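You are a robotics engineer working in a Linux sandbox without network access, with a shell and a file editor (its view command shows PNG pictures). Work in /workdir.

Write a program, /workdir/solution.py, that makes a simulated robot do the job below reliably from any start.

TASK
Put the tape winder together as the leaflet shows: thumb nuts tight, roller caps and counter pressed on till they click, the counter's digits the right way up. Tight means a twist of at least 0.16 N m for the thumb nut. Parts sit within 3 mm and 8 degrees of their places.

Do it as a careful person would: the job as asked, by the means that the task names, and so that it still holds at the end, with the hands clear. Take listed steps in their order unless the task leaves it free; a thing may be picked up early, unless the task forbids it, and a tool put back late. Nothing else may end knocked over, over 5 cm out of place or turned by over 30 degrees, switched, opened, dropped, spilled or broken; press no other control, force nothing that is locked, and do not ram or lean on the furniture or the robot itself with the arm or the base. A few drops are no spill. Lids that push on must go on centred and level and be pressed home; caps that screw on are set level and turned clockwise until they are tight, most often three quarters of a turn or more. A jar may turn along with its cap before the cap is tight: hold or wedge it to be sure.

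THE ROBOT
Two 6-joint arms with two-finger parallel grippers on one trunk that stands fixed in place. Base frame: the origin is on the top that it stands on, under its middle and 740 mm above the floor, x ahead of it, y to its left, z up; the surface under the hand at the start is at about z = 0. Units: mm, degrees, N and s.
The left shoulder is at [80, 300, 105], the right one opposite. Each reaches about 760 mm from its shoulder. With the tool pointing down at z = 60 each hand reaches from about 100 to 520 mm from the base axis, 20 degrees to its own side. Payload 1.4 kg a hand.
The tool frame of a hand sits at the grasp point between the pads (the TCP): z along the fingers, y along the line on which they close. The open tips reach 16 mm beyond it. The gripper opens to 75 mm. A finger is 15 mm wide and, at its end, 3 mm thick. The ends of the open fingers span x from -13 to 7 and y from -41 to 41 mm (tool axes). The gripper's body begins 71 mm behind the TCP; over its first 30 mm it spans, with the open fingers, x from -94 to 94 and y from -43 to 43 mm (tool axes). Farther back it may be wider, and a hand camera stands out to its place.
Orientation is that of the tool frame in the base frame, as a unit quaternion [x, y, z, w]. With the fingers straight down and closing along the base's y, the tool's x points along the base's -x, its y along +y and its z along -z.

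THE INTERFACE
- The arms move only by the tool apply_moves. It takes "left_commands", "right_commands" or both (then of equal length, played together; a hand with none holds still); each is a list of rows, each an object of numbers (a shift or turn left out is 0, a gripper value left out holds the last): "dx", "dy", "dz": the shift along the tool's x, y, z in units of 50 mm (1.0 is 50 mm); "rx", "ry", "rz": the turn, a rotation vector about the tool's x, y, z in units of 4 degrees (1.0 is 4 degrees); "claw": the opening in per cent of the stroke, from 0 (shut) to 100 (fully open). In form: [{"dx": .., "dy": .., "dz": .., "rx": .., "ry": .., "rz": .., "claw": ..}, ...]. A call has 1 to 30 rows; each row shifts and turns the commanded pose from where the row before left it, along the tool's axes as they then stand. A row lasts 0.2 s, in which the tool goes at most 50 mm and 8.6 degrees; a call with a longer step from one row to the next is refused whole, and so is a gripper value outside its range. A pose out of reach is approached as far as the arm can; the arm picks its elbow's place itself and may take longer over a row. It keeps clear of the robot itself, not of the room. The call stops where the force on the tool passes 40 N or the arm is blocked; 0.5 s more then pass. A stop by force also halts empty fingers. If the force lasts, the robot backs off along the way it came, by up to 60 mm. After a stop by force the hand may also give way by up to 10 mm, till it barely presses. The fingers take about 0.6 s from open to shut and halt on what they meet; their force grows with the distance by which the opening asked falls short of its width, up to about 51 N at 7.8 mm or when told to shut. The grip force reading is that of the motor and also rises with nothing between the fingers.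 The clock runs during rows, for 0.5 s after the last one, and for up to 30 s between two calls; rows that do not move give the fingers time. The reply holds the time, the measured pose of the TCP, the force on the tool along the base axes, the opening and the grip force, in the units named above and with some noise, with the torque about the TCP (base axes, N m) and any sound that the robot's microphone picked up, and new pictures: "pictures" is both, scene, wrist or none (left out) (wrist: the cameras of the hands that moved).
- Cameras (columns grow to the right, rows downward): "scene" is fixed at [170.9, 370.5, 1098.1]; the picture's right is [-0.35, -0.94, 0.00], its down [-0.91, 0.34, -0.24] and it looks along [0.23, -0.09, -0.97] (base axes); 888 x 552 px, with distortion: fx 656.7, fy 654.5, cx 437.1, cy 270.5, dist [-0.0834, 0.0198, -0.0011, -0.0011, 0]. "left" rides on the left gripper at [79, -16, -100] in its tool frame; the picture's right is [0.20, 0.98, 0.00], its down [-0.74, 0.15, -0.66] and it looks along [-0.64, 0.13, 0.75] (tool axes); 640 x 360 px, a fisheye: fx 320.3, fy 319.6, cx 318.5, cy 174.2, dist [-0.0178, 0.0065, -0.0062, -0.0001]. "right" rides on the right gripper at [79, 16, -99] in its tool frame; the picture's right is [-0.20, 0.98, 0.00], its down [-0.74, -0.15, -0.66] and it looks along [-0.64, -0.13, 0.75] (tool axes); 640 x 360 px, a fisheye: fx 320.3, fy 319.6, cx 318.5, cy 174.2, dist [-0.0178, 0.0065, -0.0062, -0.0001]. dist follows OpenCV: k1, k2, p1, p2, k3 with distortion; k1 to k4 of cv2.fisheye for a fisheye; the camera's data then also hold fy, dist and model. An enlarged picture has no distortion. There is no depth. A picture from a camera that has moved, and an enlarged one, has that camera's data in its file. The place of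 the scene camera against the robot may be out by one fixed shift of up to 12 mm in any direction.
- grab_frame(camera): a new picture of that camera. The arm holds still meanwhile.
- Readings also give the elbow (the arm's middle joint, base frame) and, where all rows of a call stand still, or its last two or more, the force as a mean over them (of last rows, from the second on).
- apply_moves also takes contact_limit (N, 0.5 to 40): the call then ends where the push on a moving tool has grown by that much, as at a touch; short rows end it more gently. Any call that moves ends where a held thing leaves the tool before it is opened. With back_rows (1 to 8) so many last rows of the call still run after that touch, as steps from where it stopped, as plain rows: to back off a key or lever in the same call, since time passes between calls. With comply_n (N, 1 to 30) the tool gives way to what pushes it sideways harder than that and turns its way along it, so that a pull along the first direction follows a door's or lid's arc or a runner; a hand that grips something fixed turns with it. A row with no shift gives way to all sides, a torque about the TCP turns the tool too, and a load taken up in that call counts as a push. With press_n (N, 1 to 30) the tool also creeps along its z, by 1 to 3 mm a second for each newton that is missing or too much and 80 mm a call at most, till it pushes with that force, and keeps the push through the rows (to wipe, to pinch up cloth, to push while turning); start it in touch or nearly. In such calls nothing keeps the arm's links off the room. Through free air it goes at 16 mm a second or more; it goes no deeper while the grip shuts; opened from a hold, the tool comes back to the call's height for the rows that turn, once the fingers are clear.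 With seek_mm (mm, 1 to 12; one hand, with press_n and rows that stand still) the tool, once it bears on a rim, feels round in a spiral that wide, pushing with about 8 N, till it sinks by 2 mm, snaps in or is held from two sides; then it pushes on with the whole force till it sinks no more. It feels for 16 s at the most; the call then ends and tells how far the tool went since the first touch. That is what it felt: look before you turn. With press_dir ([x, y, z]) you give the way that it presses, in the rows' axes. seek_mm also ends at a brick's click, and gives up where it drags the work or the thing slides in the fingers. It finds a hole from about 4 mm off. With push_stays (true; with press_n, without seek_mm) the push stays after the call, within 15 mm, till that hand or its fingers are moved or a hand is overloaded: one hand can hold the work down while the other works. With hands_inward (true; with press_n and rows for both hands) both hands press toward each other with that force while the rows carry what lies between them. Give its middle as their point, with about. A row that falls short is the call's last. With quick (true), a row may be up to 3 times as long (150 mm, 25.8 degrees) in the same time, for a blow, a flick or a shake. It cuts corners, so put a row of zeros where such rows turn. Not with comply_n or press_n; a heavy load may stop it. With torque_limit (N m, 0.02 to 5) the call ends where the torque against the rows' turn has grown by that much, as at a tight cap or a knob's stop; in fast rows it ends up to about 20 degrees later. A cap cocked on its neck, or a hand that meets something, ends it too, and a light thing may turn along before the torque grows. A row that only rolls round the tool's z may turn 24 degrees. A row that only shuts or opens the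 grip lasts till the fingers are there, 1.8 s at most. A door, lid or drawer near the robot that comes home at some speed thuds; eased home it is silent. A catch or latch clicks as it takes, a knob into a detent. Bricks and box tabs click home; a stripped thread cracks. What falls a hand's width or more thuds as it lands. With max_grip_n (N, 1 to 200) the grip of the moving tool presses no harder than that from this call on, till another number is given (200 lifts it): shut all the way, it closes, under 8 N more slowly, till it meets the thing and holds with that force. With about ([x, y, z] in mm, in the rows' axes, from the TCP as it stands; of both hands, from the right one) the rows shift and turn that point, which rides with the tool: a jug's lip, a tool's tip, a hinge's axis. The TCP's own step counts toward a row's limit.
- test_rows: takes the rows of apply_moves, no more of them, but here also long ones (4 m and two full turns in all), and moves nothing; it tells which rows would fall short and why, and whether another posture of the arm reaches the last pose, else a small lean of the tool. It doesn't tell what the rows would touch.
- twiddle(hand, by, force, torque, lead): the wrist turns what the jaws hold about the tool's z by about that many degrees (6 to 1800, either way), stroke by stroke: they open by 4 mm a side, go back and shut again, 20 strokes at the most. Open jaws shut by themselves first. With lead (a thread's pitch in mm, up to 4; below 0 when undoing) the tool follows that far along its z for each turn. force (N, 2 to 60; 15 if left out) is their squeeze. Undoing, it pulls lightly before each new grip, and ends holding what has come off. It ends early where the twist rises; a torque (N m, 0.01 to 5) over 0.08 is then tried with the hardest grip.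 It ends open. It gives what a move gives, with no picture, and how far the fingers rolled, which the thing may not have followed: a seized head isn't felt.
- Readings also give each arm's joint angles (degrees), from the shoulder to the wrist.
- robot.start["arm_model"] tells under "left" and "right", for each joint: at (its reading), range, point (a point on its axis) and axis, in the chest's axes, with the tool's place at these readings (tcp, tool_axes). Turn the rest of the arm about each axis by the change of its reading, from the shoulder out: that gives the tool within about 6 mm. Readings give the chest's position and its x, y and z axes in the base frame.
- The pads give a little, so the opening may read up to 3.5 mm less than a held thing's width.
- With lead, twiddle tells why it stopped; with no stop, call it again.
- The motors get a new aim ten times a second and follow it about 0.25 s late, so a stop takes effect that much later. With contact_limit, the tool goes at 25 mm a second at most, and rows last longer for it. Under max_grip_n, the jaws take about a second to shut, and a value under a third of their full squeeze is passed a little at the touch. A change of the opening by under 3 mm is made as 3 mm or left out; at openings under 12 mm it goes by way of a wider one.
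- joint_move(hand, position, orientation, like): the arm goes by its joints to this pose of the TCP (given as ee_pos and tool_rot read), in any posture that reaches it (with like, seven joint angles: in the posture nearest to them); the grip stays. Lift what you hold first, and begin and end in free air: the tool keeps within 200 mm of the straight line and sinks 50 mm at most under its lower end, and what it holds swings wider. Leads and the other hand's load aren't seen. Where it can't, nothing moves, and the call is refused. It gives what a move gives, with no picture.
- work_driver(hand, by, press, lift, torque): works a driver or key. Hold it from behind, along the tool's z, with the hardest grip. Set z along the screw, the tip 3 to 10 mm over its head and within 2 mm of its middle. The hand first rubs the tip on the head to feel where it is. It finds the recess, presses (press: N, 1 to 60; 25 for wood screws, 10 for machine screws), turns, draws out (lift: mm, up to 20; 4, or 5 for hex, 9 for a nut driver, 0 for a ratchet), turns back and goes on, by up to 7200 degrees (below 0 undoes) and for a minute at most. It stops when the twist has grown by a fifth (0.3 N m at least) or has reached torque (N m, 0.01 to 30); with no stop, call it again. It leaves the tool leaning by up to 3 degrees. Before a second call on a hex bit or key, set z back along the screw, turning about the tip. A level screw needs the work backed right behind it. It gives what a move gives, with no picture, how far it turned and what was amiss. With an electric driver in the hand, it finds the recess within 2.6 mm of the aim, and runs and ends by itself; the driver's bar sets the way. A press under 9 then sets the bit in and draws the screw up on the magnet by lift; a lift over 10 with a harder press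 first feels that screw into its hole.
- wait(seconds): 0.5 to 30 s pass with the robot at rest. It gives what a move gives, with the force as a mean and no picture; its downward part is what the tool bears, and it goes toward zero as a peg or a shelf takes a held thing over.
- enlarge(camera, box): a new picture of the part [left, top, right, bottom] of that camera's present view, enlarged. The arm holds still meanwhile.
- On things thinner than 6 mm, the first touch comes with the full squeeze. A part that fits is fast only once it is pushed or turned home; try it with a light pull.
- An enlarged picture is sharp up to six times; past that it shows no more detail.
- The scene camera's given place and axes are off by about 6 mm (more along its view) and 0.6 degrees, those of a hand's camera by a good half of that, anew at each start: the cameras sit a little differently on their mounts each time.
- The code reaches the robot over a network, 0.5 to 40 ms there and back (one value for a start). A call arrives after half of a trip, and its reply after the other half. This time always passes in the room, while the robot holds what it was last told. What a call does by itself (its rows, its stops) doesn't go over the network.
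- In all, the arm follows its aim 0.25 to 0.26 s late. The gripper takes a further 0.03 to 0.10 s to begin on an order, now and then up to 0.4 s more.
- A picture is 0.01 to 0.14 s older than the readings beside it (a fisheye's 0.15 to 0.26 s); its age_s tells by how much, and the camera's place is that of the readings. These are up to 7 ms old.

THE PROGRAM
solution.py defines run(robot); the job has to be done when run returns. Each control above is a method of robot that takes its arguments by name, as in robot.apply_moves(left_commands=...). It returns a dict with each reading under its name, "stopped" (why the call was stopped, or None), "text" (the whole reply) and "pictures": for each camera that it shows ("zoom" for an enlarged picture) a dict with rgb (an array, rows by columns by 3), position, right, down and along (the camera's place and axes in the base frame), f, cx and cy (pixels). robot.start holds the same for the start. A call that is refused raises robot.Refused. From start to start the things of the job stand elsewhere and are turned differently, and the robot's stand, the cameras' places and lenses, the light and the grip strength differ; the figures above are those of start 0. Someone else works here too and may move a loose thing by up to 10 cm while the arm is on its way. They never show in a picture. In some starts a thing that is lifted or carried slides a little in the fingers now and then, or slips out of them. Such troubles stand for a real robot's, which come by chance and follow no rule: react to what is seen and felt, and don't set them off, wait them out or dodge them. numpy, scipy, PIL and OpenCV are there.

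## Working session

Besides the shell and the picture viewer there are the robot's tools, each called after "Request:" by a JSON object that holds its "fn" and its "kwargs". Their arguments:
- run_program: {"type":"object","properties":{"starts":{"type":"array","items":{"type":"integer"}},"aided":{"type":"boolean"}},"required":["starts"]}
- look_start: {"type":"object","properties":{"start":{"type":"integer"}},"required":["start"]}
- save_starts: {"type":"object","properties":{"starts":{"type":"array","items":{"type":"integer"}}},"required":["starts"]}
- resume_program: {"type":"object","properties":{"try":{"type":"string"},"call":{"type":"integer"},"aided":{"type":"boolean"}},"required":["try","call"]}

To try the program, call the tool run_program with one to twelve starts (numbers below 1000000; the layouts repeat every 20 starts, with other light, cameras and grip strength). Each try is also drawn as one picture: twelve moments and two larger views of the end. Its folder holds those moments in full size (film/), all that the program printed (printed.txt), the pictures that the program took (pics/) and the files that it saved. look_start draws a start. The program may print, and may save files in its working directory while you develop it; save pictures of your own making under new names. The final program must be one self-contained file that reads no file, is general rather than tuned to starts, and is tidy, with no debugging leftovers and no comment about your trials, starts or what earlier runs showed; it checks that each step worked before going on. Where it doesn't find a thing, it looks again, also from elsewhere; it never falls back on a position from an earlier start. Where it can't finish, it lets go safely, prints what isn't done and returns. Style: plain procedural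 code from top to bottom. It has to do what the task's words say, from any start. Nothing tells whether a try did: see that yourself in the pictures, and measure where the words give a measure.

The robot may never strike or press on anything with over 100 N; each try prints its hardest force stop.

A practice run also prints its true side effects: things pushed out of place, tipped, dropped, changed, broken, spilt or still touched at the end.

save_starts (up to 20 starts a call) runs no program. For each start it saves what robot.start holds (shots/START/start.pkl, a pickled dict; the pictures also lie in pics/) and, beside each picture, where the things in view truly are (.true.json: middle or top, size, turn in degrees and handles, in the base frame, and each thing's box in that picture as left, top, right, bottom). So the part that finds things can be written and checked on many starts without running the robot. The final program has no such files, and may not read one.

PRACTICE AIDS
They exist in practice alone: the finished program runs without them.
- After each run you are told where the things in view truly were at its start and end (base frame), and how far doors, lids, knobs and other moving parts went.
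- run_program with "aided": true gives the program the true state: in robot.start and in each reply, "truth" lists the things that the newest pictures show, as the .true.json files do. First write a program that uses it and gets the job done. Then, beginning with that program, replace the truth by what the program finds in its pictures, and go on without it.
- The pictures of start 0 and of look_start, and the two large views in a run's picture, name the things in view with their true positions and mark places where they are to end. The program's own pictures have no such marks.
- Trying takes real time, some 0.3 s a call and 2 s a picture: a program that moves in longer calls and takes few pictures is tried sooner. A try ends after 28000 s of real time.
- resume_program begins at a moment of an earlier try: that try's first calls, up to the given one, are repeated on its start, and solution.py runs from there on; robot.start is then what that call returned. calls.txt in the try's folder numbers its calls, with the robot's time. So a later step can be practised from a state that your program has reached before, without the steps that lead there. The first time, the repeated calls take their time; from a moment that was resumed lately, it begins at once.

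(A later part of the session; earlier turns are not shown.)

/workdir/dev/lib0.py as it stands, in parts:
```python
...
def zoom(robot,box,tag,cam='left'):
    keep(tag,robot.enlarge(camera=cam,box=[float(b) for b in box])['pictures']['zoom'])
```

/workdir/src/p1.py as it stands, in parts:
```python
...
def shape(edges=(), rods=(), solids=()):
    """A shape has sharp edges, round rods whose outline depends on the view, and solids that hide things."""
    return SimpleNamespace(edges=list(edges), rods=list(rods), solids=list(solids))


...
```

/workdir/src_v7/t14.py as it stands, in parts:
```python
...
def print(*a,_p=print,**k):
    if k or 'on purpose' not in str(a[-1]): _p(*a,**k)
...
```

Request:
{"fn": "run_program", "kwargs": {"starts": [84,86,91,93,95,97,98,99]}}

```text
start 84: the program ran to its end; ended at 1796 s after 914 calls; force stops 0; side effects: none; picture: runs/056_start84/film.png
truly, at the start (base frame, mm): winder base middle [423.0, 244.0, 34.0], turned -140.0 degrees; lower flange middle [742.0, 410.0, 14.0], turned -135.0 degrees; lower flange middle [658.0, 325.0, 14.0], turned -135.0 degrees; full roll middle [666.0, 503.0, 14.0], turned -135.0 degrees; upper flange middle [339.0, 7.0, 12.0], turned -135.0 degrees; empty core middle [612.0, 449.0, 14.0], turned -135.0 degrees; crank flange middle [255.0, -78.0, 12.0], turned -135.0 degrees; guide roller middle [296.0, 85.0, 16.0], turned -135.0 degrees; guide roller middle [257.0, 47.0, 16.0], turned -135.0 degrees; guide roller middle [219.0, 8.0, 16.0], turned -135.0 degrees; thumb nut middle [134.0, 11.0, 13.0], turned 135.0 degrees; thumb nut middle [178.0, -33.0, 13.0], turned 135.0 degrees; roller cap middle [252.0, 129.0, 11.0], turned 135.0 degrees; roller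 cap middle [214.0, 91.0, 11.0], turned 135.0 degrees; roller cap middle [175.0, 52.0, 11.0], turned 135.0 degrees; counter middle [560.0, 397.0, 23.0], turned -135.0 degrees
truly, at the end (base frame, mm): winder base middle [423.0, 244.0, 34.0], turned -140.0 degrees; lower flange middle [370.0, 173.0, 28.0], turned -162.0 degrees; lower flange middle [502.0, 284.0, 28.0], turned -138.0 degrees; full roll middle [502.0, 284.0, 31.0], turned -130.0 degrees; upper flange middle [502.0, 284.0, 49.0], turned -92.0 degrees; empty core middle [369.0, 173.0, 31.0], turned 102.0 degrees; crank flange middle [370.0, 172.0, 49.0], turned -140.0 degrees; guide roller middle [432.0, 328.0, 30.0], turned -44.0 degrees; guide roller middle [397.0, 274.0, 30.0], turned -91.0 degrees; guide roller middle [338.0, 248.0, 30.0], turned -84.0 degrees; thumb nut middle [371.0, 173.0, 67.0], turned 171.0 degrees; thumb nut middle [502.0, 284.0, 67.0], turned -159.0 degrees; roller cap middle [433.0, 328.0, 50.0], turned 113.0 degrees; roller cap middle [397.0, 274.0, 50.0], turned -176.0 degrees; roller cap middle [338.0, 248.0, 50.0], turned -172.0 degrees; counter middle [443.0, 221.0, 33.0], turned -140.0 degrees
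The tape winder is put together.

start 86: the program ran to its end; ended at 1623 s after 807 calls; force stops 0; side effects: none; picture: runs/056_start86/film.png
truly, at the start (base frame, mm): winder base middle [411.0, 275.0, 34.0], turned -135.0 degrees; lower flange middle [742.0, 410.0, 14.0], turned -135.0 degrees; lower flange middle [658.0, 325.0, 14.0], turned -135.0 degrees; full roll middle [666.0, 503.0, 14.0], turned -135.0 degrees; upper flange middle [339.0, 7.0, 12.0], turned -135.0 degrees; empty core middle [612.0, 449.0, 14.0], turned -135.0 degrees; crank flange middle [255.0, -78.0, 12.0], turned -135.0 degrees; guide roller middle [296.0, 85.0, 16.0], turned -135.0 degrees; guide roller middle [257.0, 47.0, 16.0], turned -135.0 degrees; guide roller middle [219.0, 8.0, 16.0], turned -135.0 degrees; thumb nut middle [134.0, 11.0, 13.0], turned 135.0 degrees; thumb nut middle [178.0, -33.0, 13.0], turned 135.0 degrees; roller cap middle [252.0, 129.0, 11.0], turned 135.0 degrees; roller cap middle [214.0, 91.0, 11.0], turned 135.0 degrees; roller cap middle [175.0, 52.0, 11.0], turned 135.0 degrees; counter middle [560.0, 397.0, 23.0], turned -135.0 degrees
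truly, at the end (base frame, mm): winder base middle [411.0, 274.0, 34.0], turned -135.0 degrees; lower flange middle [364.0, 200.0, 28.0], turned -138.0 degrees; lower flange middle [487.0, 321.0, 28.0], turned -142.0 degrees; full roll middle [487.0, 321.0, 31.0], turned -146.0 degrees; upper flange middle [486.0, 321.0, 49.0], turned -83.0 degrees; empty core middle [364.0, 200.0, 31.0], turned -165.0 degrees; crank flange middle [364.0, 200.0, 49.0], turned -135.0 degrees; guide roller middle [414.0, 359.0, 30.0], turned -88.0 degrees; guide roller middle [383.0, 303.0, 30.0], turned -77.0 degrees; guide roller middle [326.0, 272.0, 30.0], turned -80.0 degrees; thumb nut middle [364.0, 200.0, 67.0], turned 176.0 degrees; thumb nut middle [486.0, 321.0, 67.0], turned -153.0 degrees; roller cap middle [414.0, 359.0, 50.0], turned -178.0 degrees; roller cap middle [383.0, 303.0, 50.0], turned -164.0 degrees; roller cap middle [326.0, 272.0, 50.0], turned -167.0 degrees; counter middle [432.0, 253.0, 33.0], turned -135.0 degrees
The tape winder is put together.

start 91: the program ran to its end; ended at 1481 s after 757 calls; force stops 0; side effects: none; picture: runs/056_start91/film.png
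truly, at the start (base frame, mm): winder base middle [404.0, 274.0, 34.0], turned -133.0 degrees; lower flange middle [707.0, 445.0, 14.0], turned -135.0 degrees; lower flange middle [622.0, 361.0, 14.0], turned -135.0 degrees; full roll middle [631.0, 539.0, 14.0], turned -135.0 degrees; upper flange middle [304.0, 42.0, 12.0], turned -135.0 degrees; empty core middle [576.0, 484.0, 14.0], turned -135.0 degrees; crank flange middle [219.0, -42.0, 12.0], turned -135.0 degrees; guide roller middle [260.0, 120.0, 16.0], turned -135.0 degrees; guide roller middle [222.0, 82.0, 16.0], turned -135.0 degrees; guide roller middle [184.0, 44.0, 16.0], turned -135.0 degrees; thumb nut middle [99.0, 47.0, 13.0], turned 135.0 degrees; thumb nut middle [143.0, 3.0, 13.0], turned 135.0 degrees; roller cap middle [216.0, 164.0, 11.0], turned 135.0 degrees; roller cap middle [178.0, 126.0, 11.0], turned 135.0 degrees; roller cap middle [140.0, 88.0, 11.0], turned 135.0 degrees; counter middle [525.0, 433.0, 23.0], turned -135.0 degrees
truly, at the end (base frame, mm): winder base middle [404.0, 274.0, 34.0], turned -133.0 degrees; lower flange middle [360.0, 197.0, 28.0], turned -168.0 degrees; lower flange middle [478.0, 323.0, 28.0], turned -115.0 degrees; full roll middle [477.0, 323.0, 31.0], turned -139.0 degrees; upper flange middle [477.0, 323.0, 49.0], turned -82.0 degrees; empty core middle [359.0, 197.0, 31.0], turned -178.0 degrees; crank flange middle [360.0, 197.0, 49.0], turned -133.0 degrees; guide roller middle [404.0, 358.0, 30.0], turned -86.0 degrees; guide roller middle [375.0, 301.0, 30.0], turned -84.0 degrees; guide roller middle [319.0, 268.0, 30.0], turned -75.0 degrees; thumb nut middle [360.0, 197.0, 67.0], turned 180.0 degrees; thumb nut middle [478.0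, 323.0, 67.0], turned -144.0 degrees; roller cap middle [404.0, 359.0, 50.0], turned 175.0 degrees; roller cap middle [375.0, 301.0, 50.0], turned -170.0 degrees; roller cap middle [320.0, 268.0, 50.0], turned -163.0 degrees; counter middle [426.0, 253.0, 33.0], turned -133.0 degrees
The tape winder is put together.

start 93: the program ran to its end; ended at 1649 s after 802 calls; force stops 0; side effects: none; picture: runs/056_start93/film.png
truly, at the start (base frame, mm): winder base middle [418.0, 322.0, 34.0], turned -133.0 degrees; lower flange middle [742.0, 481.0, 14.0], turned -135.0 degrees; lower flange middle [658.0, 396.0, 14.0], turned -135.0 degrees; full roll middle [666.0, 574.0, 14.0], turned -135.0 degrees; upper flange middle [330.0, 75.0, 12.0], turned -138.0 degrees; empty core middle [612.0, 520.0, 14.0], turned -135.0 degrees; crank flange middle [241.0, -5.0, 12.0], turned -138.0 degrees; guide roller middle [291.0, 155.0, 16.0], turned -138.0 degrees; guide roller middle [250.0, 119.0, 16.0], turned -138.0 degrees; guide roller middle [210.0, 83.0, 16.0], turned -138.0 degrees; thumb nut middle [126.0, 90.0, 13.0], turned 132.0 degrees; thumb nut middle [167.0, 44.0, 13.0], turned 132.0 degrees; roller cap middle [249.0, 201.0, 11.0], turned 132.0 degrees; roller cap middle [209.0, 165.0, 11.0], turned 132.0 degrees; roller cap middle [169.0, 129.0, 11.0], turned 132.0 degrees; counter middle [560.0, 468.0, 23.0], turned -135.0 degrees
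truly, at the end (base frame, mm): winder base middle [418.0, 322.0, 34.0], turned -133.0 degrees; lower flange middle [374.0, 245.0, 28.0], turned -143.0 degrees; lower flange middle [490.0, 372.0, 28.0], turned -138.0 degrees; full roll middle [490.0, 371.0, 31.0], turned -121.0 degrees; upper flange middle [490.0, 372.0, 49.0], turned -92.0 degrees; empty core middle [373.0, 245.0, 31.0], turned -170.0 degrees; crank flange middle [374.0, 246.0, 49.0], turned -133.0 degrees; guide roller middle [333.0, 316.0, 30.0], turned -168.0 degrees; guide roller middle [417.0, 407.0, 30.0], turned -78.0 degrees; guide roller middle [388.0, 349.0, 30.0], turned -75.0 degrees; thumb nut middle [374.0, 245.0, 67.0], turned 163.0 degrees; thumb nut middle [491.0, 372.0, 67.0], turned -155.0 degrees; roller cap middle [333.0, 316.0, 50.0], turned 175.0 degrees; roller cap middle [417.0, 407.0, 50.0], turned 171.0 degrees; roller cap middle [388.0, 349.0, 50.0], turned 171.0 degrees; counter middle [440.0, 302.0, 33.0], turned -132.0 degrees
The tape winder is put together.

start 95: the program ran to its end; ended at 1743 s after 882 calls; force stops 0; side effects: none; picture: runs/056_start95/film.png
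truly, at the start (base frame, mm): winder base middle [435.0, 291.0, 34.0], turned -133.0 degrees; lower flange middle [778.0, 445.0, 14.0], turned -135.0 degrees; lower flange middle [693.0, 361.0, 14.0], turned -135.0 degrees; full roll middle [701.0, 539.0, 14.0], turned -135.0 degrees; upper flange middle [375.0, 42.0, 12.0], turned -135.0 degrees; empty core middle [647.0, 484.0, 14.0], turned -135.0 degrees; crank flange middle [290.0, -42.0, 12.0], turned -135.0 degrees; guide roller middle [331.0, 120.0, 16.0], turned -135.0 degrees; guide roller middle [293.0, 82.0, 16.0], turned -135.0 degrees; guide roller middle [255.0, 44.0, 16.0], turned -135.0 degrees; thumb nut middle [170.0, 47.0, 13.0], turned 135.0 degrees; thumb nut middle [214.0, 3.0, 13.0], turned 135.0 degrees; roller cap middle [287.0, 164.0, 11.0], turned 135.0 degrees; roller cap middle [249.0, 126.0, 11.0], turned 135.0 degrees; roller cap middle [211.0, 88.0, 11.0], turned 135.0 degrees; counter middle [595.0, 433.0, 23.0], turned -135.0 degrees
truly, at the end (base frame, mm): winder base middle [435.0, 292.0, 34.0], turned -133.0 degrees; lower flange middle [392.0, 215.0, 28.0], turned -149.0 degrees; lower flange middle [508.0, 341.0, 28.0], turned -135.0 degrees; full roll middle [508.0, 341.0, 31.0], turned -126.0 degrees; upper flange middle [508.0, 341.0, 49.0], turned -89.0 degrees; empty core middle [391.0, 215.0, 31.0], turned -156.0 degrees; crank flange middle [392.0, 215.0, 49.0], turned -133.0 degrees; guide roller middle [350.0, 285.0, 30.0], turned -104.0 degrees; guide roller middle [435.0, 377.0, 30.0], turned -85.0 degrees; guide roller middle [406.0, 319.0, 30.0], turned -74.0 degrees; thumb nut middle [392.0, 215.0, 67.0], turned 157.0 degrees; thumb nut middle [509.0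, 341.0, 67.0], turned -156.0 degrees; roller cap middle [351.0, 286.0, 50.0], turned 163.0 degrees; roller cap middle [435.0, 376.0, 50.0], turned -175.0 degrees; roller cap middle [406.0, 319.0, 50.0], turned -161.0 degrees; counter middle [457.0, 271.0, 33.0], turned -133.0 degrees
The tape winder is put together.

start 97: the program ran to its end; ended at 1639 s after 842 calls; force stops 0; side effects: none; picture: runs/056_start97/film.png
truly, at the start (base frame, mm): winder base middle [442.0, 289.0, 34.0], turned -131.0 degrees; lower flange middle [778.0, 445.0, 14.0], turned -135.0 degrees; lower flange middle [693.0, 361.0, 14.0], turned -135.0 degrees; full roll middle [701.0, 539.0, 14.0], turned -135.0 degrees; upper flange middle [363.0, 41.0, 12.0], turned -140.0 degrees; empty core middle [647.0, 484.0, 14.0], turned -135.0 degrees; crank flange middle [272.0, -37.0, 12.0], turned -140.0 degrees; guide roller middle [326.0, 122.0, 16.0], turned -140.0 degrees; guide roller middle [285.0, 87.0, 16.0], turned -140.0 degrees; guide roller middle [244.0, 52.0, 16.0], turned -140.0 degrees; thumb nut middle [159.0, 61.0, 13.0], turned 130.0 degrees; thumb nut middle [200.0, 14.0, 13.0], turned 130.0 degrees; roller cap middle [286.0, 169.0, 11.0], turned 130.0 degrees; roller cap middle [245.0, 134.0, 11.0], turned 130.0 degrees; roller cap middle [203.0, 99.0, 11.0], turned 130.0 degrees; counter middle [595.0, 433.0, 23.0], turned -135.0 degrees
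truly, at the end (base frame, mm): winder base middle [442.0, 289.0, 34.0], turned -131.0 degrees; lower flange middle [400.0, 211.0, 28.0], turned -147.0 degrees; lower flange middle [513.0, 340.0, 28.0], turned -133.0 degrees; full roll middle [513.0, 340.0, 31.0], turned -134.0 degrees; upper flange middle [514.0, 340.0, 49.0], turned -92.0 degrees; empty core middle [400.0, 211.0, 31.0], turned -164.0 degrees; crank flange middle [401.0, 211.0, 49.0], turned -131.0 degrees; guide roller middle [357.0, 280.0, 30.0], turned -103.0 degrees; guide roller middle [411.0, 315.0, 30.0], turned -98.0 degrees; guide roller middle [439.0, 373.0, 30.0], turned -76.0 degrees; thumb nut middle [400.0, 211.0, 67.0], turned 167.0 degrees; thumb nut middle [514.0, 340.0, 67.0], turned -167.0 degrees; roller cap middle [357.0, 280.0, 50.0], turned 165.0 degrees; roller cap middle [412.0, 315.0, 50.0], turned 167.0 degrees; roller cap middle [439.0, 373.0, 50.0], turned -159.0 degrees; counter middle [465.0, 269.0, 33.0], turned -131.0 degrees
Trying again: the guide roller was not where it had been
The tape winder is put together.

start 98: the program ran to its end; ended at 1678 s after 820 calls; force stops 0; side effects: none; picture: runs/056_start98/film.png
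truly, at the start (base frame, mm): winder base middle [390.0, 282.0, 34.0], turned -137.0 degrees; lower flange middle [707.0, 445.0, 14.0], turned -135.0 degrees; lower flange middle [622.0, 361.0, 14.0], turned -135.0 degrees; full roll middle [631.0, 539.0, 14.0], turned -135.0 degrees; upper flange middle [304.0, 42.0, 12.0], turned -135.0 degrees; empty core middle [576.0, 484.0, 14.0], turned -135.0 degrees; crank flange middle [219.0, -42.0, 12.0], turned -135.0 degrees; guide roller middle [260.0, 120.0, 16.0], turned -135.0 degrees; guide roller middle [222.0, 82.0, 16.0], turned -135.0 degrees; guide roller middle [184.0, 44.0, 16.0], turned -135.0 degrees; thumb nut middle [99.0, 47.0, 13.0], turned 135.0 degrees; thumb nut middle [143.0, 3.0, 13.0], turned 135.0 degrees; roller cap middle [216.0, 164.0, 11.0], turned 135.0 degrees; roller cap middle [178.0, 126.0, 11.0], turned 135.0 degrees; roller cap middle [140.0, 88.0, 11.0], turned 135.0 degrees; counter middle [525.0, 433.0, 23.0], turned -135.0 degrees
truly, at the end (base frame, mm): winder base middle [390.0, 282.0, 34.0], turned -137.0 degrees; lower flange middle [341.0, 208.0, 28.0], turned -155.0 degrees; lower flange middle [467.0, 325.0, 28.0], turned -119.0 degrees; full roll middle [466.0, 325.0, 31.0], turned 146.0 degrees; upper flange middle [467.0, 326.0, 49.0], turned -87.0 degrees; empty core middle [340.0, 209.0, 31.0], turned -173.0 degrees; crank flange middle [341.0, 208.0, 49.0], turned -138.0 degrees; guide roller middle [396.0, 366.0, 30.0], turned -80.0 degrees; guide roller middle [363.0, 311.0, 30.0], turned -77.0 degrees; guide roller middle [305.0, 281.0, 30.0], turned -68.0 degrees; thumb nut middle [341.0, 208.0, 67.0], turned -167.0 degrees; thumb nut middle [467.0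, 326.0, 67.0], turned -116.0 degrees; roller cap middle [396.0, 366.0, 50.0], turned 178.0 degrees; roller cap middle [363.0, 311.0, 50.0], turned -164.0 degrees; roller cap middle [306.0, 282.0, 50.0], turned -172.0 degrees; counter middle [411.0, 260.0, 33.0], turned -137.0 degrees
The tape winder is put together.

start 99: the program ran to its end; ended at 1621 s after 799 calls; force stops 0; side effects: none; picture: runs/056_start99/film.png
truly, at the start (base frame, mm): winder base middle [392.0, 275.0, 34.0], turned -136.0 degrees; lower flange middle [707.0, 445.0, 14.0], turned -135.0 degrees; lower flange middle [622.0, 361.0, 14.0], turned -135.0 degrees; full roll middle [631.0, 539.0, 14.0], turned -135.0 degrees; upper flange middle [304.0, 42.0, 12.0], turned -135.0 degrees; empty core middle [576.0, 484.0, 14.0], turned -135.0 degrees; crank flange middle [219.0, -42.0, 12.0], turned -135.0 degrees; guide roller middle [260.0, 120.0, 16.0], turned -135.0 degrees; guide roller middle [222.0, 82.0, 16.0], turned -135.0 degrees; guide roller middle [184.0, 44.0, 16.0], turned -135.0 degrees; thumb nut middle [99.0, 47.0, 13.0], turned 135.0 degrees; thumb nut middle [143.0, 3.0, 13.0], turned 135.0 degrees; roller cap middle [216.0, 164.0, 11.0], turned 135.0 degrees; roller cap middle [178.0, 126.0, 11.0], turned 135.0 degrees; roller cap middle [140.0, 88.0, 11.0], turned 135.0 degrees; counter middle [525.0, 433.0, 23.0], turned -135.0 degrees
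truly, at the end (base frame, mm): winder base middle [392.0, 275.0, 34.0], turned -136.0 degrees; lower flange middle [344.0, 201.0, 28.0], turned -163.0 degrees; lower flange middle [468.0, 321.0, 28.0], turned -116.0 degrees; full roll middle [467.0, 322.0, 31.0], turned -151.0 degrees; upper flange middle [467.0, 321.0, 49.0], turned -85.0 degrees; empty core middle [345.0, 201.0, 31.0], turned 101.0 degrees; crank flange middle [344.0, 201.0, 49.0], turned -136.0 degrees; guide roller middle [395.0, 360.0, 30.0], turned -79.0 degrees; guide roller middle [364.0, 304.0, 30.0], turned -76.0 degrees; guide roller middle [307.0, 273.0, 30.0], turned -77.0 degrees; thumb nut middle [345.0, 201.0, 67.0], turned -140.0 degrees; thumb nut middle [468.0, 321.0, 67.0], turned -116.0 degrees; roller cap middle [396.0, 360.0, 50.0], turned -171.0 degrees; roller cap middle [364.0, 304.0, 50.0], turned -162.0 degrees; roller cap middle [307.0, 273.0, 50.0], turned -165.0 degrees; counter middle [413.0, 254.0, 33.0], turned -135.0 degrees
The tape winder is put together.
```

```bash
cd /workdir && python3 - <<'EOF'
import glob,cv2,numpy as np
fs=sorted(glob.glob('runs/056_start99/pics/*zoom.png'),key=lambda f:int(f.split('/')[-1].split('_')[0]))
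a=cv2.rotate(cv2.imread(fs[-2]),cv2.ROTATE_180)
f=sorted(glob.glob('runs/056_start99/film/*'));print(f[:3],len(f))
s=cv2.imread('runs/056_start99/pics/000_scene.png') if glob.glob('runs/056_start99/pics/000_scene.png') else cv2.imread(f[0])
print(s.shape)
h,w=s.shape[:2]
b=cv2.resize(s[:int(h*.45),int(w*.38):int(w*.82)],None,fx=2.6,fy=2.6,interpolation=cv2.INTER_CUBIC)
a=cv2.resize(a,(b.shape[0],b.shape[0]))
cv2.imwrite('pics/s.png',np.hstack([a,b]))
EOF
for d in runs/056_*; do echo "$d $(grep -o 'heard: [a-z ,]*' $d/log.txt | sort | uniq -c | tr '\n' ' ') twists $(awk '/tighten/{l=$(NF-1)} /on seat thumb/{if(l)printf "%s ",l; l=""}' $d/log.txt) maxpress $(grep ' press ' $d/log.txt | awk '{print $3}' | sort -n | tail -1)"; done
```

```text
['runs/056_start99/film/00_0s.png', 'runs/056_start99/film/01_43s.png', 'runs/056_start99/film/02_103s.png'] 12
(552, 888, 3)
runs/056_start84       4 heard: snap  twists 0.46 0.52  maxpress 23
runs/056_start86       4 heard: snap  twists 0.44 0.59  maxpress 19
runs/056_start91       4 heard: snap  twists 0.52 0.43  maxpress 31
runs/056_start93       4 heard: snap  twists 0.53 0.41  maxpress 23
runs/056_start95       4 heard: snap  twists 0.59 0.41  maxpress 27
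runs/056_start97       4 heard: snap  twists 0.54 0.61  maxpress 31
runs/056_start98       4 heard: snap  twists 0.45 0.42  maxpress 27
runs/056_start99       4 heard: snap  twists 0.51 0.49  maxpress 23
```

```bash
cd /workdir && python3 dev/fin.py /workdir/solution.py && wc -l solution.py && python3 -c "import solution; print('ok')" && grep -n -i -E "dbg|debug|note\(|open\(|imwrite|pickle|truth|trial|start [0-9]" solution.py | head -20
```

```text
1924 lines
1924 solution.py
ok
871:    """Looks at the base from many postures to learn how far the joint readings are from the truth."""
```

View /workdir/pics/s.png

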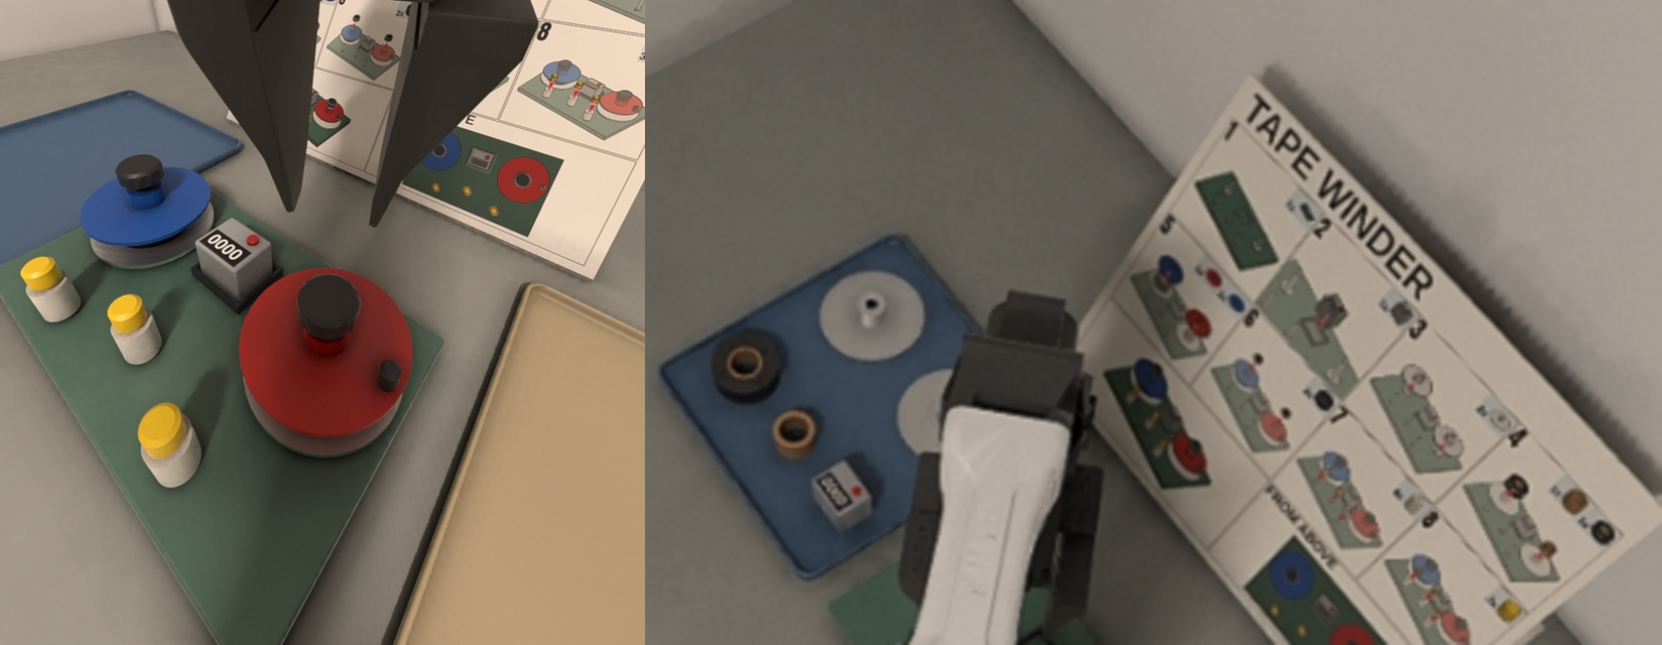

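```bash
cd /workdir && sed -n 1,480p solution.py
```

```text
"""Puts the tape winder together with the left arm, guided by its hand camera.

The arm first learns its own errors from views of the winder's base, and looks for the parts. It then takes them
one by one in the leaflet's order, lines each up with its guide by sight, lowers, presses or screws it home, and
checks it there.

Poses are 4x4 matrices in the robot's base frame; lengths are in mm, angles in degrees. S holds what is known so far.
"""
from functools import lru_cache
from itertools import product
from types import SimpleNamespace

import cv2
import numpy as np
from scipy.optimize import least_squares
from scipy.spatial import ConvexHull
from scipy.spatial.transform import Rotation

S = SimpleNamespace()


class Trouble(Exception):
    """A step did not work."""


class Stop(Trouble):
    """The robot ended a move early."""


# ---------------------------------------------------------------- poses

def shift(x, y, z):
    T = np.eye(4)
    T[:3, 3] = x, y, z
    return T


def turn(axis, angle):
    c, s = np.cos(np.radians(angle)), np.sin(np.radians(angle))
    i, j = (axis + 1) % 3, (axis + 2) % 3
    T = np.eye(4)
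    T[i, i], T[i, j], T[j, i], T[j, j] = c, -s, s, c
    return T


def twist(x):
    T = shift(*x[:3])
    T[:3, :3] = cv2.Rodrigues(np.radians(np.array(x[3:], float)))[0]
    return T


def untwist(T):
    return np.r_[T[:3, 3], Rotation.from_matrix(T[:3, :3]).as_rotvec(degrees=True)]


def inv(T):
    return np.linalg.inv(T)


def apply(T, points):
    return np.asarray(points, float) @ T[:3, :3].T + T[:3, 3]


def wrap(angle):
    return (angle + 180) % 360 - 180


def angle_between(A, B):
    return np.linalg.norm(untwist(inv(A) @ B)[3:])


def heading(v):
    return np.degrees(np.arctan2(v[1], v[0]))


def lean(T):
    return np.degrees(np.arccos(np.clip(T[2, 2], -1, 1)))


def upright(T):
    return shift(*T[:3, 3]) @ turn(2, heading(T[:3, 0]))


def apart(A, B):
    return np.hypot(*(A[:2, 3] - B[:2, 3]))


# ---------------------------------------------------------------- the arm's model

SHOULDER = np.array([60, 300, 105.1])
DOWN = np.diag([-1.0, 1, -1, 1])
JOINT_ZERO = np.array([0, 0, 90, 90, 90, 0])
JOINT_LOW = np.array([-140, -80, 24, -80, 10, -112])
JOINT_HIGH = np.array([140, 110, 168, 79, 170, 112])
LINKS = [shift(*SHOULDER), shift(20, 0, 0), shift(0, 0, 264), shift(245, 0, 60), shift(0, 0, -74), np.eye(4)]
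AXES = [(2, -1), (1, 1), (1, 1), (1, 1), (0, 1), (2, 1)]
FLANGE_TO_TOOL = shift(-44, 0, -166.3) @ DOWN
CAMERA_CORNERS = [(x, y, z) for x, z in ((95, -84), (63, -113), (111, -103), (79, -132)) for y in (-42, 10)]
BODY_CORNERS = [(x, y, z) for x in (-94, 10) for y in (-45, 45) for z in (-71, -130)]
MASSES = [(1, 1.4, (0, 0, 132)), (2, 1.0, (122, 0, 30)), (2, 0.6, (245, 0, 60)), (5, 1.2, (-6, 0, -46))]


def link_poses(q):
    T, poses = np.eye(4), []
    for link, (axis, sign), angle in zip(LINKS, AXES, q - JOINT_ZERO):
        T = T @ link @ turn(axis, sign * angle)
        poses.append(T)
    return poses


def forward(q):
    return link_poses(q)[-1] @ FLANGE_TO_TOOL


def inverse(T):
    """The joint angles for a pose of the tool, or None if it is too far."""
    wrist = T @ inv(FLANGE_TO_TOOL)
    q1 = -heading(wrist[:3, 3] - SHOULDER)
    wrist = turn(2, q1) @ shift(*-SHOULDER) @ wrist
    pitch = np.degrees(np.arctan2(wrist[0, 2], wrist[2, 2]))
    q5 = np.degrees(np.arcsin(np.clip(-wrist[1, 2], -1, 1)))
    q6 = np.degrees(np.arctan2(wrist[1, 0], wrist[1, 1]))
    x, _, z = wrist[:3, 3] - (20, 0, 0) + 74 * turn(1, pitch)[:3, 2]
    span, upper, fore = np.hypot(x, z), 264, np.hypot(245, 60)
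    if not 50 < span < upper + fore:
        return None
    q2 = np.degrees(np.arctan2(x, z) - np.arccos((upper**2 + span**2 - fore**2) / (2 * upper * span)))
    q3 = 180 - np.degrees(np.arccos((upper**2 + fore**2 - span**2) / (2 * upper * fore)) + np.arctan2(245, 60))
    return np.array([q1, q2, q3, pitch - q2 - q3, q5, q6]) + JOINT_ZERO


def joint_torques(q, pushes):
    """The torques (N m) on the joints from forces (N) at points on the links."""
    poses, torques = link_poses(q), np.zeros(6)
    axes = np.array([sign * T[:3, axis] for T, (axis, sign) in zip(poses, AXES)])
    origins = np.array([T[:3, 3] for T in poses])
    for link, force, point in pushes:
        moments = np.cross(apply(poses[link], point) - origins, force) / 1000
        torques[:link + 1] += (moments * axes).sum(1)[:link + 1]
    return torques


def weights(q):
    return joint_torques(q, [(link, (0, 0, -9.81 * mass), point) for link, mass, point in MASSES])


def true_pose(q):
    """Where the tool truly is at these joint readings."""
    return S.origin @ forward(q + S.offset + S.flex * weights(q))


def readings_for(T):
    """The joint readings at which the tool is truly at T, or None if that would stretch the elbow, bend the wrist to
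    its stop or bring the camera too near the arm's own foot."""
    for P in (T, inv(S.origin) @ T):
        q = inverse(P)
        if q is None or (q < JOINT_LOW).any() or (q > JOINT_HIGH).any():
            return None
    q = q - S.offset - S.flex * weights(q - S.offset - S.flex * weights(q))
    clear = all(radius(corner) > (102 if corner[2] < 45 else 64) or corner[2] > 170
                for corner in apply(forward(q), CAMERA_CORNERS))
    return q if clear and q[2] > JOINT_LOW[2] + 3 and q[3] < JOINT_HIGH[3] + 2 else None


def hand_pose(point, yaw, tilt, side=0):
    """The tool at a point, facing along yaw, with its fingers tilted that way from straight down."""
    return shift(*point) @ turn(2, yaw) @ turn(0, side) @ turn(1, -tilt) @ DOWN


def bearing(point):
    return heading(point[:2] - SHOULDER[:2])


def radius(point):
    return np.hypot(*(point[:2] - SHOULDER[:2]))


def polar(angle, distance, z):
    return np.array([SHOULDER[0] + distance * np.cos(np.radians(angle)),
                     SHOULDER[1] + distance * np.sin(np.radians(angle)), z])


# ---------------------------------------------------------------- shapes

def ring(x, y, z, r):
    """Points along an edge, each with the edge's direction."""
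    count = int(np.clip(4 * r, 16, 72))
    a = np.arange(count) * 2 * np.pi / count
    return np.c_[x + r * np.cos(a), y + r * np.sin(a), np.full(count, z), -np.sin(a), np.cos(a), np.zeros(count)]


def line(p, q, count):
    p, q = np.array(p, float), np.array(q, float)
    along = (np.arange(count)[:, None] + 1) / (count + 1)
    return np.c_[p + along * (q - p), np.tile((q - p) / np.linalg.norm(q - p), (count, 1))]


def rectangle(x, y, z, half_x, half_y, count):
    c = [(x + i * half_x, y + j * half_y, z) for i, j in ((-1, -1), (1, -1), (1, 1), (-1, 1))]
    return np.vstack([line(c[i - 1], c[i], count) for i in range(4)])


def solid(points):
    """The planes round the convex hull of the points."""
    return np.unique(ConvexHull(points).equations.round(5), axis=0)


def box(x, y, half_x, half_y, z0, z1):
    return solid([(x + i * half_x, y + j * half_y, z) for i in (-1, 1) for j in (-1, 1) for z in (z0, z1)])


def shape(edges=(), rods=(), solids=()):
    """A shape has sharp edges, round rods whose outline depends on the view, and solids that hide things."""
    return SimpleNamespace(edges=list(edges), rods=list(rods), solids=list(solids))


def rod(p, q, r, count):
    return np.c_[line(p, q, count), np.full(count, r)]


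def post(x, y, r, z0, z1):
    return rod((x, y, z0), (x, y, z1), r, int(min(z1 - z0, 16)))


def turned(profile, x=0, y=0, skip=None):
    """A round shape from the (radius, height) corners of its profile, from the bottom up."""
    form = shape([ring(x, y, z, r) for i, (r, z) in enumerate(profile) if i != skip])
    a = np.arange(20) * np.pi / 10
    for (r0, z0), (r1, z1) in zip(profile, profile[1:]):
        if z1 > z0:
            form.solids.append(solid([(x + r * np.cos(t), y + r * np.sin(t), z)
                                      for r, z in ((r0, z0), (r1, z1)) for t in a]))
        if r0 == r1 and z1 > z0 + 4:
            form.rods.append(post(x, y, r0, z0, z1))
    return form


def rounded_box(half_x, half_y, height, r, count):
    corners = np.array(list(product((r - half_x, half_x - r), (r - half_y, half_y - r), (r, height - r))))
    ways = np.array([way for way in product((-1, 0, 1), repeat=3) if any(way)])
    ways = ways / np.linalg.norm(ways, axis=1, keepdims=True)
    planes = np.c_[ways, -(corners @ ways.T).max(0) - r]
    rods = [rod(p, q, r, count) for p, q in product(corners, corners)
            if (q >= p).all() and (q - p > 15).sum() == (q > p).sum() == 1]
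    return shape([], rods, [planes])


def outline(form, eye):
    """All edges of a shape, with the sides of its rods as seen from the eye."""
    edges = list(form.edges)
    if form.rods:
        points, along, r = np.hsplit(np.vstack(form.rods), [3, 6])
        to_eye = np.cross(np.cross(along, eye - points), along)
        distance = np.maximum(np.linalg.norm(to_eye, axis=1, keepdims=True), r)
        aside = np.cross(along, to_eye) * np.sqrt(1 - (r / distance)**2)
        edges += [np.c_[points + r / distance * (to_eye * r / distance + side * aside), along] for side in (-1, 1)]
    return np.vstack(edges)


def outer_points(form):
    return outline(form, np.array([600, 400, 800]))[:, :3]


def hidden(points, eye, solids, grow):
    """Which points lie behind one of the solids, grown by a margin, as seen from the eye."""
    result = np.zeros(len(points), bool)
    for planes in solids:
        a = points @ planes[:, :3].T + planes[:, 3] - grow
        b = planes[:, :3] @ eye + planes[:, 3] - grow
        t = a / np.where(a == b, 1e-9, a - b)
        enter = np.where(a > 0, np.where(b > 0, 2, t), 0).max(1)
        leave = np.where(b > 0, t, 1).min(1)
        result |= leave > enter
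    return result


def distance_to(points, solids):
    """A lower bound of each point's distance from the solids."""
    return np.min([(points @ planes[:, :3].T + planes[:, 3]).max(1) for planes in solids], axis=0)


SPINDLES = [(-86, 20), (86, 20)]
PINS = [(-62, -58), (0, -40), (62, -58)]
SOCKET = (0, 31)
KNOB = (37, 0)


def base_shape():
    form = rounded_box(135, 80, 14, 2.7, 36)
    for x, y in SPINDLES:
        form.edges += [ring(x, y, 17.1, 13.85), ring(x, y, 57.5, 5), ring(x, y, 67.1, 3)]
        form.rods += [post(x, y, 5, 19, 56), post(x, y, 4, 60, 66)]
        form.solids += turned([(5, 14), (5, 57.5), (4, 57.5), (4, 66.5)], x, y).solids
    for x, y in PINS:
        form.edges += [ring(x, y, 17.1, 6.9), ring(x, y, 51.9, 1.8)]
        form.rods += [post(x, y, 3, 19, 41), post(x, y, 3, 42, 50.5)]
        form.solids += turned([(3, 14), (3, 51)], x, y).solids
    for z in (14, 21.85):
        form.edges += [rectangle(*SOCKET, z, 24.55, 20.85, 10), rectangle(*SOCKET, z, 20.5, 16.8, 10)]
    for side in (-1, 1):
        form.solids += [box(side * 22.5, SOCKET[1], 2, 20.85, 13, 21.85),
                        box(0, SOCKET[1] + side * 18.8, 24.5, 2.05, 13, 21.85)]
    return form


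@lru_cache(64)
def finger_shape(gap):
    """The two fingers in the tool's frame."""
    corners = np.array([(7, 0, 16), (7.25, 2.8, 17.2), (7.5, 7.7, -11.1), (7.7, 25, -53), (-5.8, 0, 16),
                        (-43.6, 1.8, -27.6), (-5.8, 2.8, 17.2), (-30, 7.7, -11.1), (7.5, 1, -11.1),
                        (7.7, 3, -53), (-62, 3, -53), (-62, 25, -53), (-30, 1, -11.1)])
    form = shape()
    for side in (-1, 1):
        c = corners * (1, side, 1) + (0, side * gap / 2, 0)
        form.edges += [line(c[1], c[2], 14), line(c[2], c[3], 16), line(c[0], c[1], 3)]
        if gap > (30 if side > 0 else 60):
            form.edges += [line(c[4], c[5], 16), line(c[0], c[4], 6)]
        form.solids += [solid(c[[0, 1, 2, 4, 6, 7, 8, 12]]), solid(c[[2, 3, 5, 7, 8, 9, 10, 11, 12]])]
    return form


def counter_shape():
    form = rounded_box(20, 16, 34.1, 2.3, 20)
    form.edges += [rectangle(0, -6.5, 34.2, 17.1, 7.5, 16), ring(10.1, 8.5, 34.1, 4.1)]
    form.solids += turned([(4.1, 33), (4.1, 36.5)], 10.1, 8.5).solids
    return form


def flange_shape(height):
    return turned([(5.4, 0), (45, 0), (45, 3), (12, 3), (12, height), (5.4, height)])


def crank_shape():
    form, knob = flange_shape(16), turned([(5, 3), (5, 14), (3, 16)], *KNOB)
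    return shape(form.edges + knob.edges, form.rods + knob.rods, form.solids + knob.solids)


def kind(form, reach, height, grip_z, squeeze, colour, patch, leans, keyed=False, plain=1):
    """A kind of part: how far it spreads and how high it is, at what height and how hard the fingertips take it,
    its colour at a patch of points on its upper side, how far it may lean after a fall, whether it matters which
    way it faces, and what share of its edges its shine or blackness leaves plain to see."""
    return SimpleNamespace(form=form, reach=reach, height=height, grip_z=grip_z, squeeze=squeeze, leans=leans,
                           colour=np.array(colour, float), patch=patch[:, :3], keyed=keyed, plain=plain)


KINDS = {
    'counter': kind(counter_shape(), 26, 37, 14, 40,
                    (150, 150, 148), rectangle(-6, 9, 33, 9, 3, 5), (18, 90, 180), keyed=True),
    'lower flange': kind(flange_shape(20), 45, 20, 6.5, 30,
                         (155, 155, 150), ring(0, 0, 3, 38), (8, 16, 26), plain=0.85),
    'full roll': kind(turned([(12.65, 0), (29, 0), (29, 20), (14.55, 20), (12.65, 20)]), 29, 20, 6, 20,
                      (42, 42, 42), ring(0, 0, 20, 23), (12, 25, 90)),
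    'empty core': kind(turned([(12.6, 0), (17, 0), (17, 20), (12.6, 20)]), 17, 20, 5, 10,
                       (165, 115, 70), ring(0, 0, 19, 15), (22, 90)),
    'upper flange': kind(flange_shape(16), 45, 16, 5.5, 30,
                         (35, 70, 150), ring(0, 0, 3, 30), (8, 16, 26)),
    'crank flange': kind(crank_shape(), 45, 16, 5.5, 30,
                         (160, 35, 30), ring(0, 0, 3, 26), (8, 16, 26), keyed=True),
    'thumb nut': kind(turned([(4, 0), (8.2, 0), (8.2, 6.9), (15, 6.9), (15, 16), (13, 18)]), 15, 18, 6, 35,
                      (48, 48, 48), ring(0, 0, 16, 9), (22, 45, 90, 180), plain=0.9),
    'guide roller': kind(turned([(3.43, 0), (10, 0), (10, 24), (3.43, 24)]), 10, 24, 7, 20,
                         (205, 205, 195), ring(0, 0, 23, 7), (45, 90)),
    'roller cap': kind(turned([(3, 0.63), (7.8, 0.63), (8, 1.5), (8, 12), (6, 14)], skip=2), 8, 14, 3, 35,
                       (205, 170, 35), ring(0, 0, 13, 4), (45, 90, 180)),
}
BASE = base_shape()
PLATE_COLOUR, TRAY_COLOURS = np.array([72.0, 105, 85]), np.array([(67.0, 98, 114), (146, 148, 108)])
TRAY_FLOOR, RIM_HEIGHT, PLATE_HEIGHT = 4, 12, 14
THREAD_PITCH, TIGHT = 1.25, 0.4


# ---------------------------------------------------------------- moving

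FRICTION = np.array([0.3, 0.6, 0.45, 0.55, 0.45, 0.4])
SAG = np.array([0, 0, 0.27, 0, 0, 0])
BACKLASH = np.array([0.17, 0.09, 0.02, 0.02, 0.07, 0.05])
STIFFNESS = np.array([1.4, 1.4, 1.4, 0.175, 0.175, 0.175])
RUN_UP = np.array([0.6, 0.6, 0, 1.1, 0, 0])
ROW_UNITS = np.repeat([50, 4], 3)
ROW_GRAIN = np.repeat([0.1, 0.02], 3)
DETOURS = sorted(((inward, tilt) for inward in range(-150, 300, 10) for tilt in range(0, 57, 4)),
                 key=lambda detour: abs(detour[0]) + 6 * detour[1])
HAND_SOLIDS = [solid(CAMERA_CORNERS), solid(BODY_CORNERS), box(40, -16, 40, 12, -130, -105)]


def take_in(reply):
    """Keeps a reply's readings, less the backlash that the motors have taken up."""
    q = np.delete(reply['left_joint angles'], 2)
    finer = forward(q)
    finer[:3, 3] = reply['left_ee_pos']
    if q[2] > 35:
        q = inverse(finer)
    S.q = q if S.aim is None else q - BACKLASH * np.clip((S.aim - q) / FRICTION, -1, 1)
    S.tool = true_pose(S.q)
    S.gap = reply['left_finger_gap']
    S.clicked |= 'snap' in reply['text']
    S.reply = reply


def row_towards(T):
    """The row that takes the commanded pose to T, in the finest steps that the robot takes."""
    x = np.round(untwist(inv(S.command) @ T) / ROW_GRAIN) * ROW_GRAIN
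    S.command = S.command @ twist(x)
    return dict(zip(('dx', 'dy', 'dz', 'rx', 'ry', 'rz'), (x / ROW_UNITS).tolist()))


def command(aims, step=25, **options):
    """Leads the commanded joint angles through the aims, in rows of at most step mm."""
    rows = []
    for aim in aims:
        length = max(np.linalg.norm((forward(aim) - forward(S.aim))[:3, 3]), 3 * np.abs(aim - S.aim).sum())
        rows += [row_towards(forward(q)) for q in np.linspace(S.aim, aim, int(length / step) + 2)[1:]]
        S.aim = aim
    for first in range(0, len(rows), 30):
        take_in(S.robot.apply_moves(left_commands=rows[first:first + 30], **options))
        if S.reply['stopped']:
            S.aim, S.command = S.q, forward(S.q)
            raise Stop(S.reply['stopped'])
        if 'out of reach' in S.reply['text']:
            S.aim = S.q
            anchor()
            raise Trouble('the arm fell short')


def steer(goals, step=25, pause=True, push=None, **options):
    """Takes the joints through the goals, leading each by its sag and friction, and by what it needs for the
    fingertips to push with a force."""
    aims, last = [], S.q
    for goal in goals:
        ways, last = goal - last, goal
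        aim = goal - SAG + (FRICTION + BACKLASH) * np.clip(ways / 0.25, -1, 1)
        aims += [aim if push is None else aim + lead_for(goal, push, (0, 0, 16))] * (1 + pause)
    command(aims + aims[-1:] * (not pause), step, **options)


def anchor():
    """Gives the commanded pose anew, since rows are relative and stops shift it."""
    T = forward(S.aim)
    try:
        take_in(S.robot.joint_move(hand='left', position=T[:3, 3].tolist(), like=np.insert(S.aim, 2, 0).tolist(),
                                   orientation=Rotation.from_matrix(T[:3, :3]).as_quat().tolist()))
        S.command = T
    except S.robot.Refused:
        pass


def lead_for(q, force, point):
    """How far the soft joints must be led for a point of the tool to push with a force."""
    return joint_torques(q, [(5, force, apply(FLANGE_TO_TOOL, point))]) / STIFFNESS


def set_claw(gap, force=200):
    """Opens or shuts the fingers to a gap."""
    row = {'claw': float(np.clip(gap / 75 * 100, 0, 100))}
    take_in(S.robot.apply_moves(left_commands=[row, {'dx': 0}], max_grip_n=force))


def need(T):
    q = readings_for(T)
    if q is None:
        raise Trouble('a place is out of reach')
    return q


def room_between(T, points, solids, thing):
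    """How far a body at T, given by its outer points and its solids, stays from a thing."""
    to_thing = inv(thing.pose) @ T
    return min(distance_to(apply(to_thing, points), thing.form.solids).min(),
               distance_to(apply(inv(to_thing), outer_points(thing.form)[::2]), solids).min())


def headroom(points):
    """How far points stay above the trays' rims or, well away from the trays, above the table."""
    bare = len(S.trays) == 2 and all(np.abs(apply(inv(T), points)[:, :2]).max(1).min() > 145 for T in S.trays.values())
    return points[:, 2].min() - (4 if bare else RIM_HEIGHT)


def clearance(T, gap, but=None):
    """How far the hand at T stays from the table and from the known things. The fingers, whose place is known
    better, may come closer."""
```

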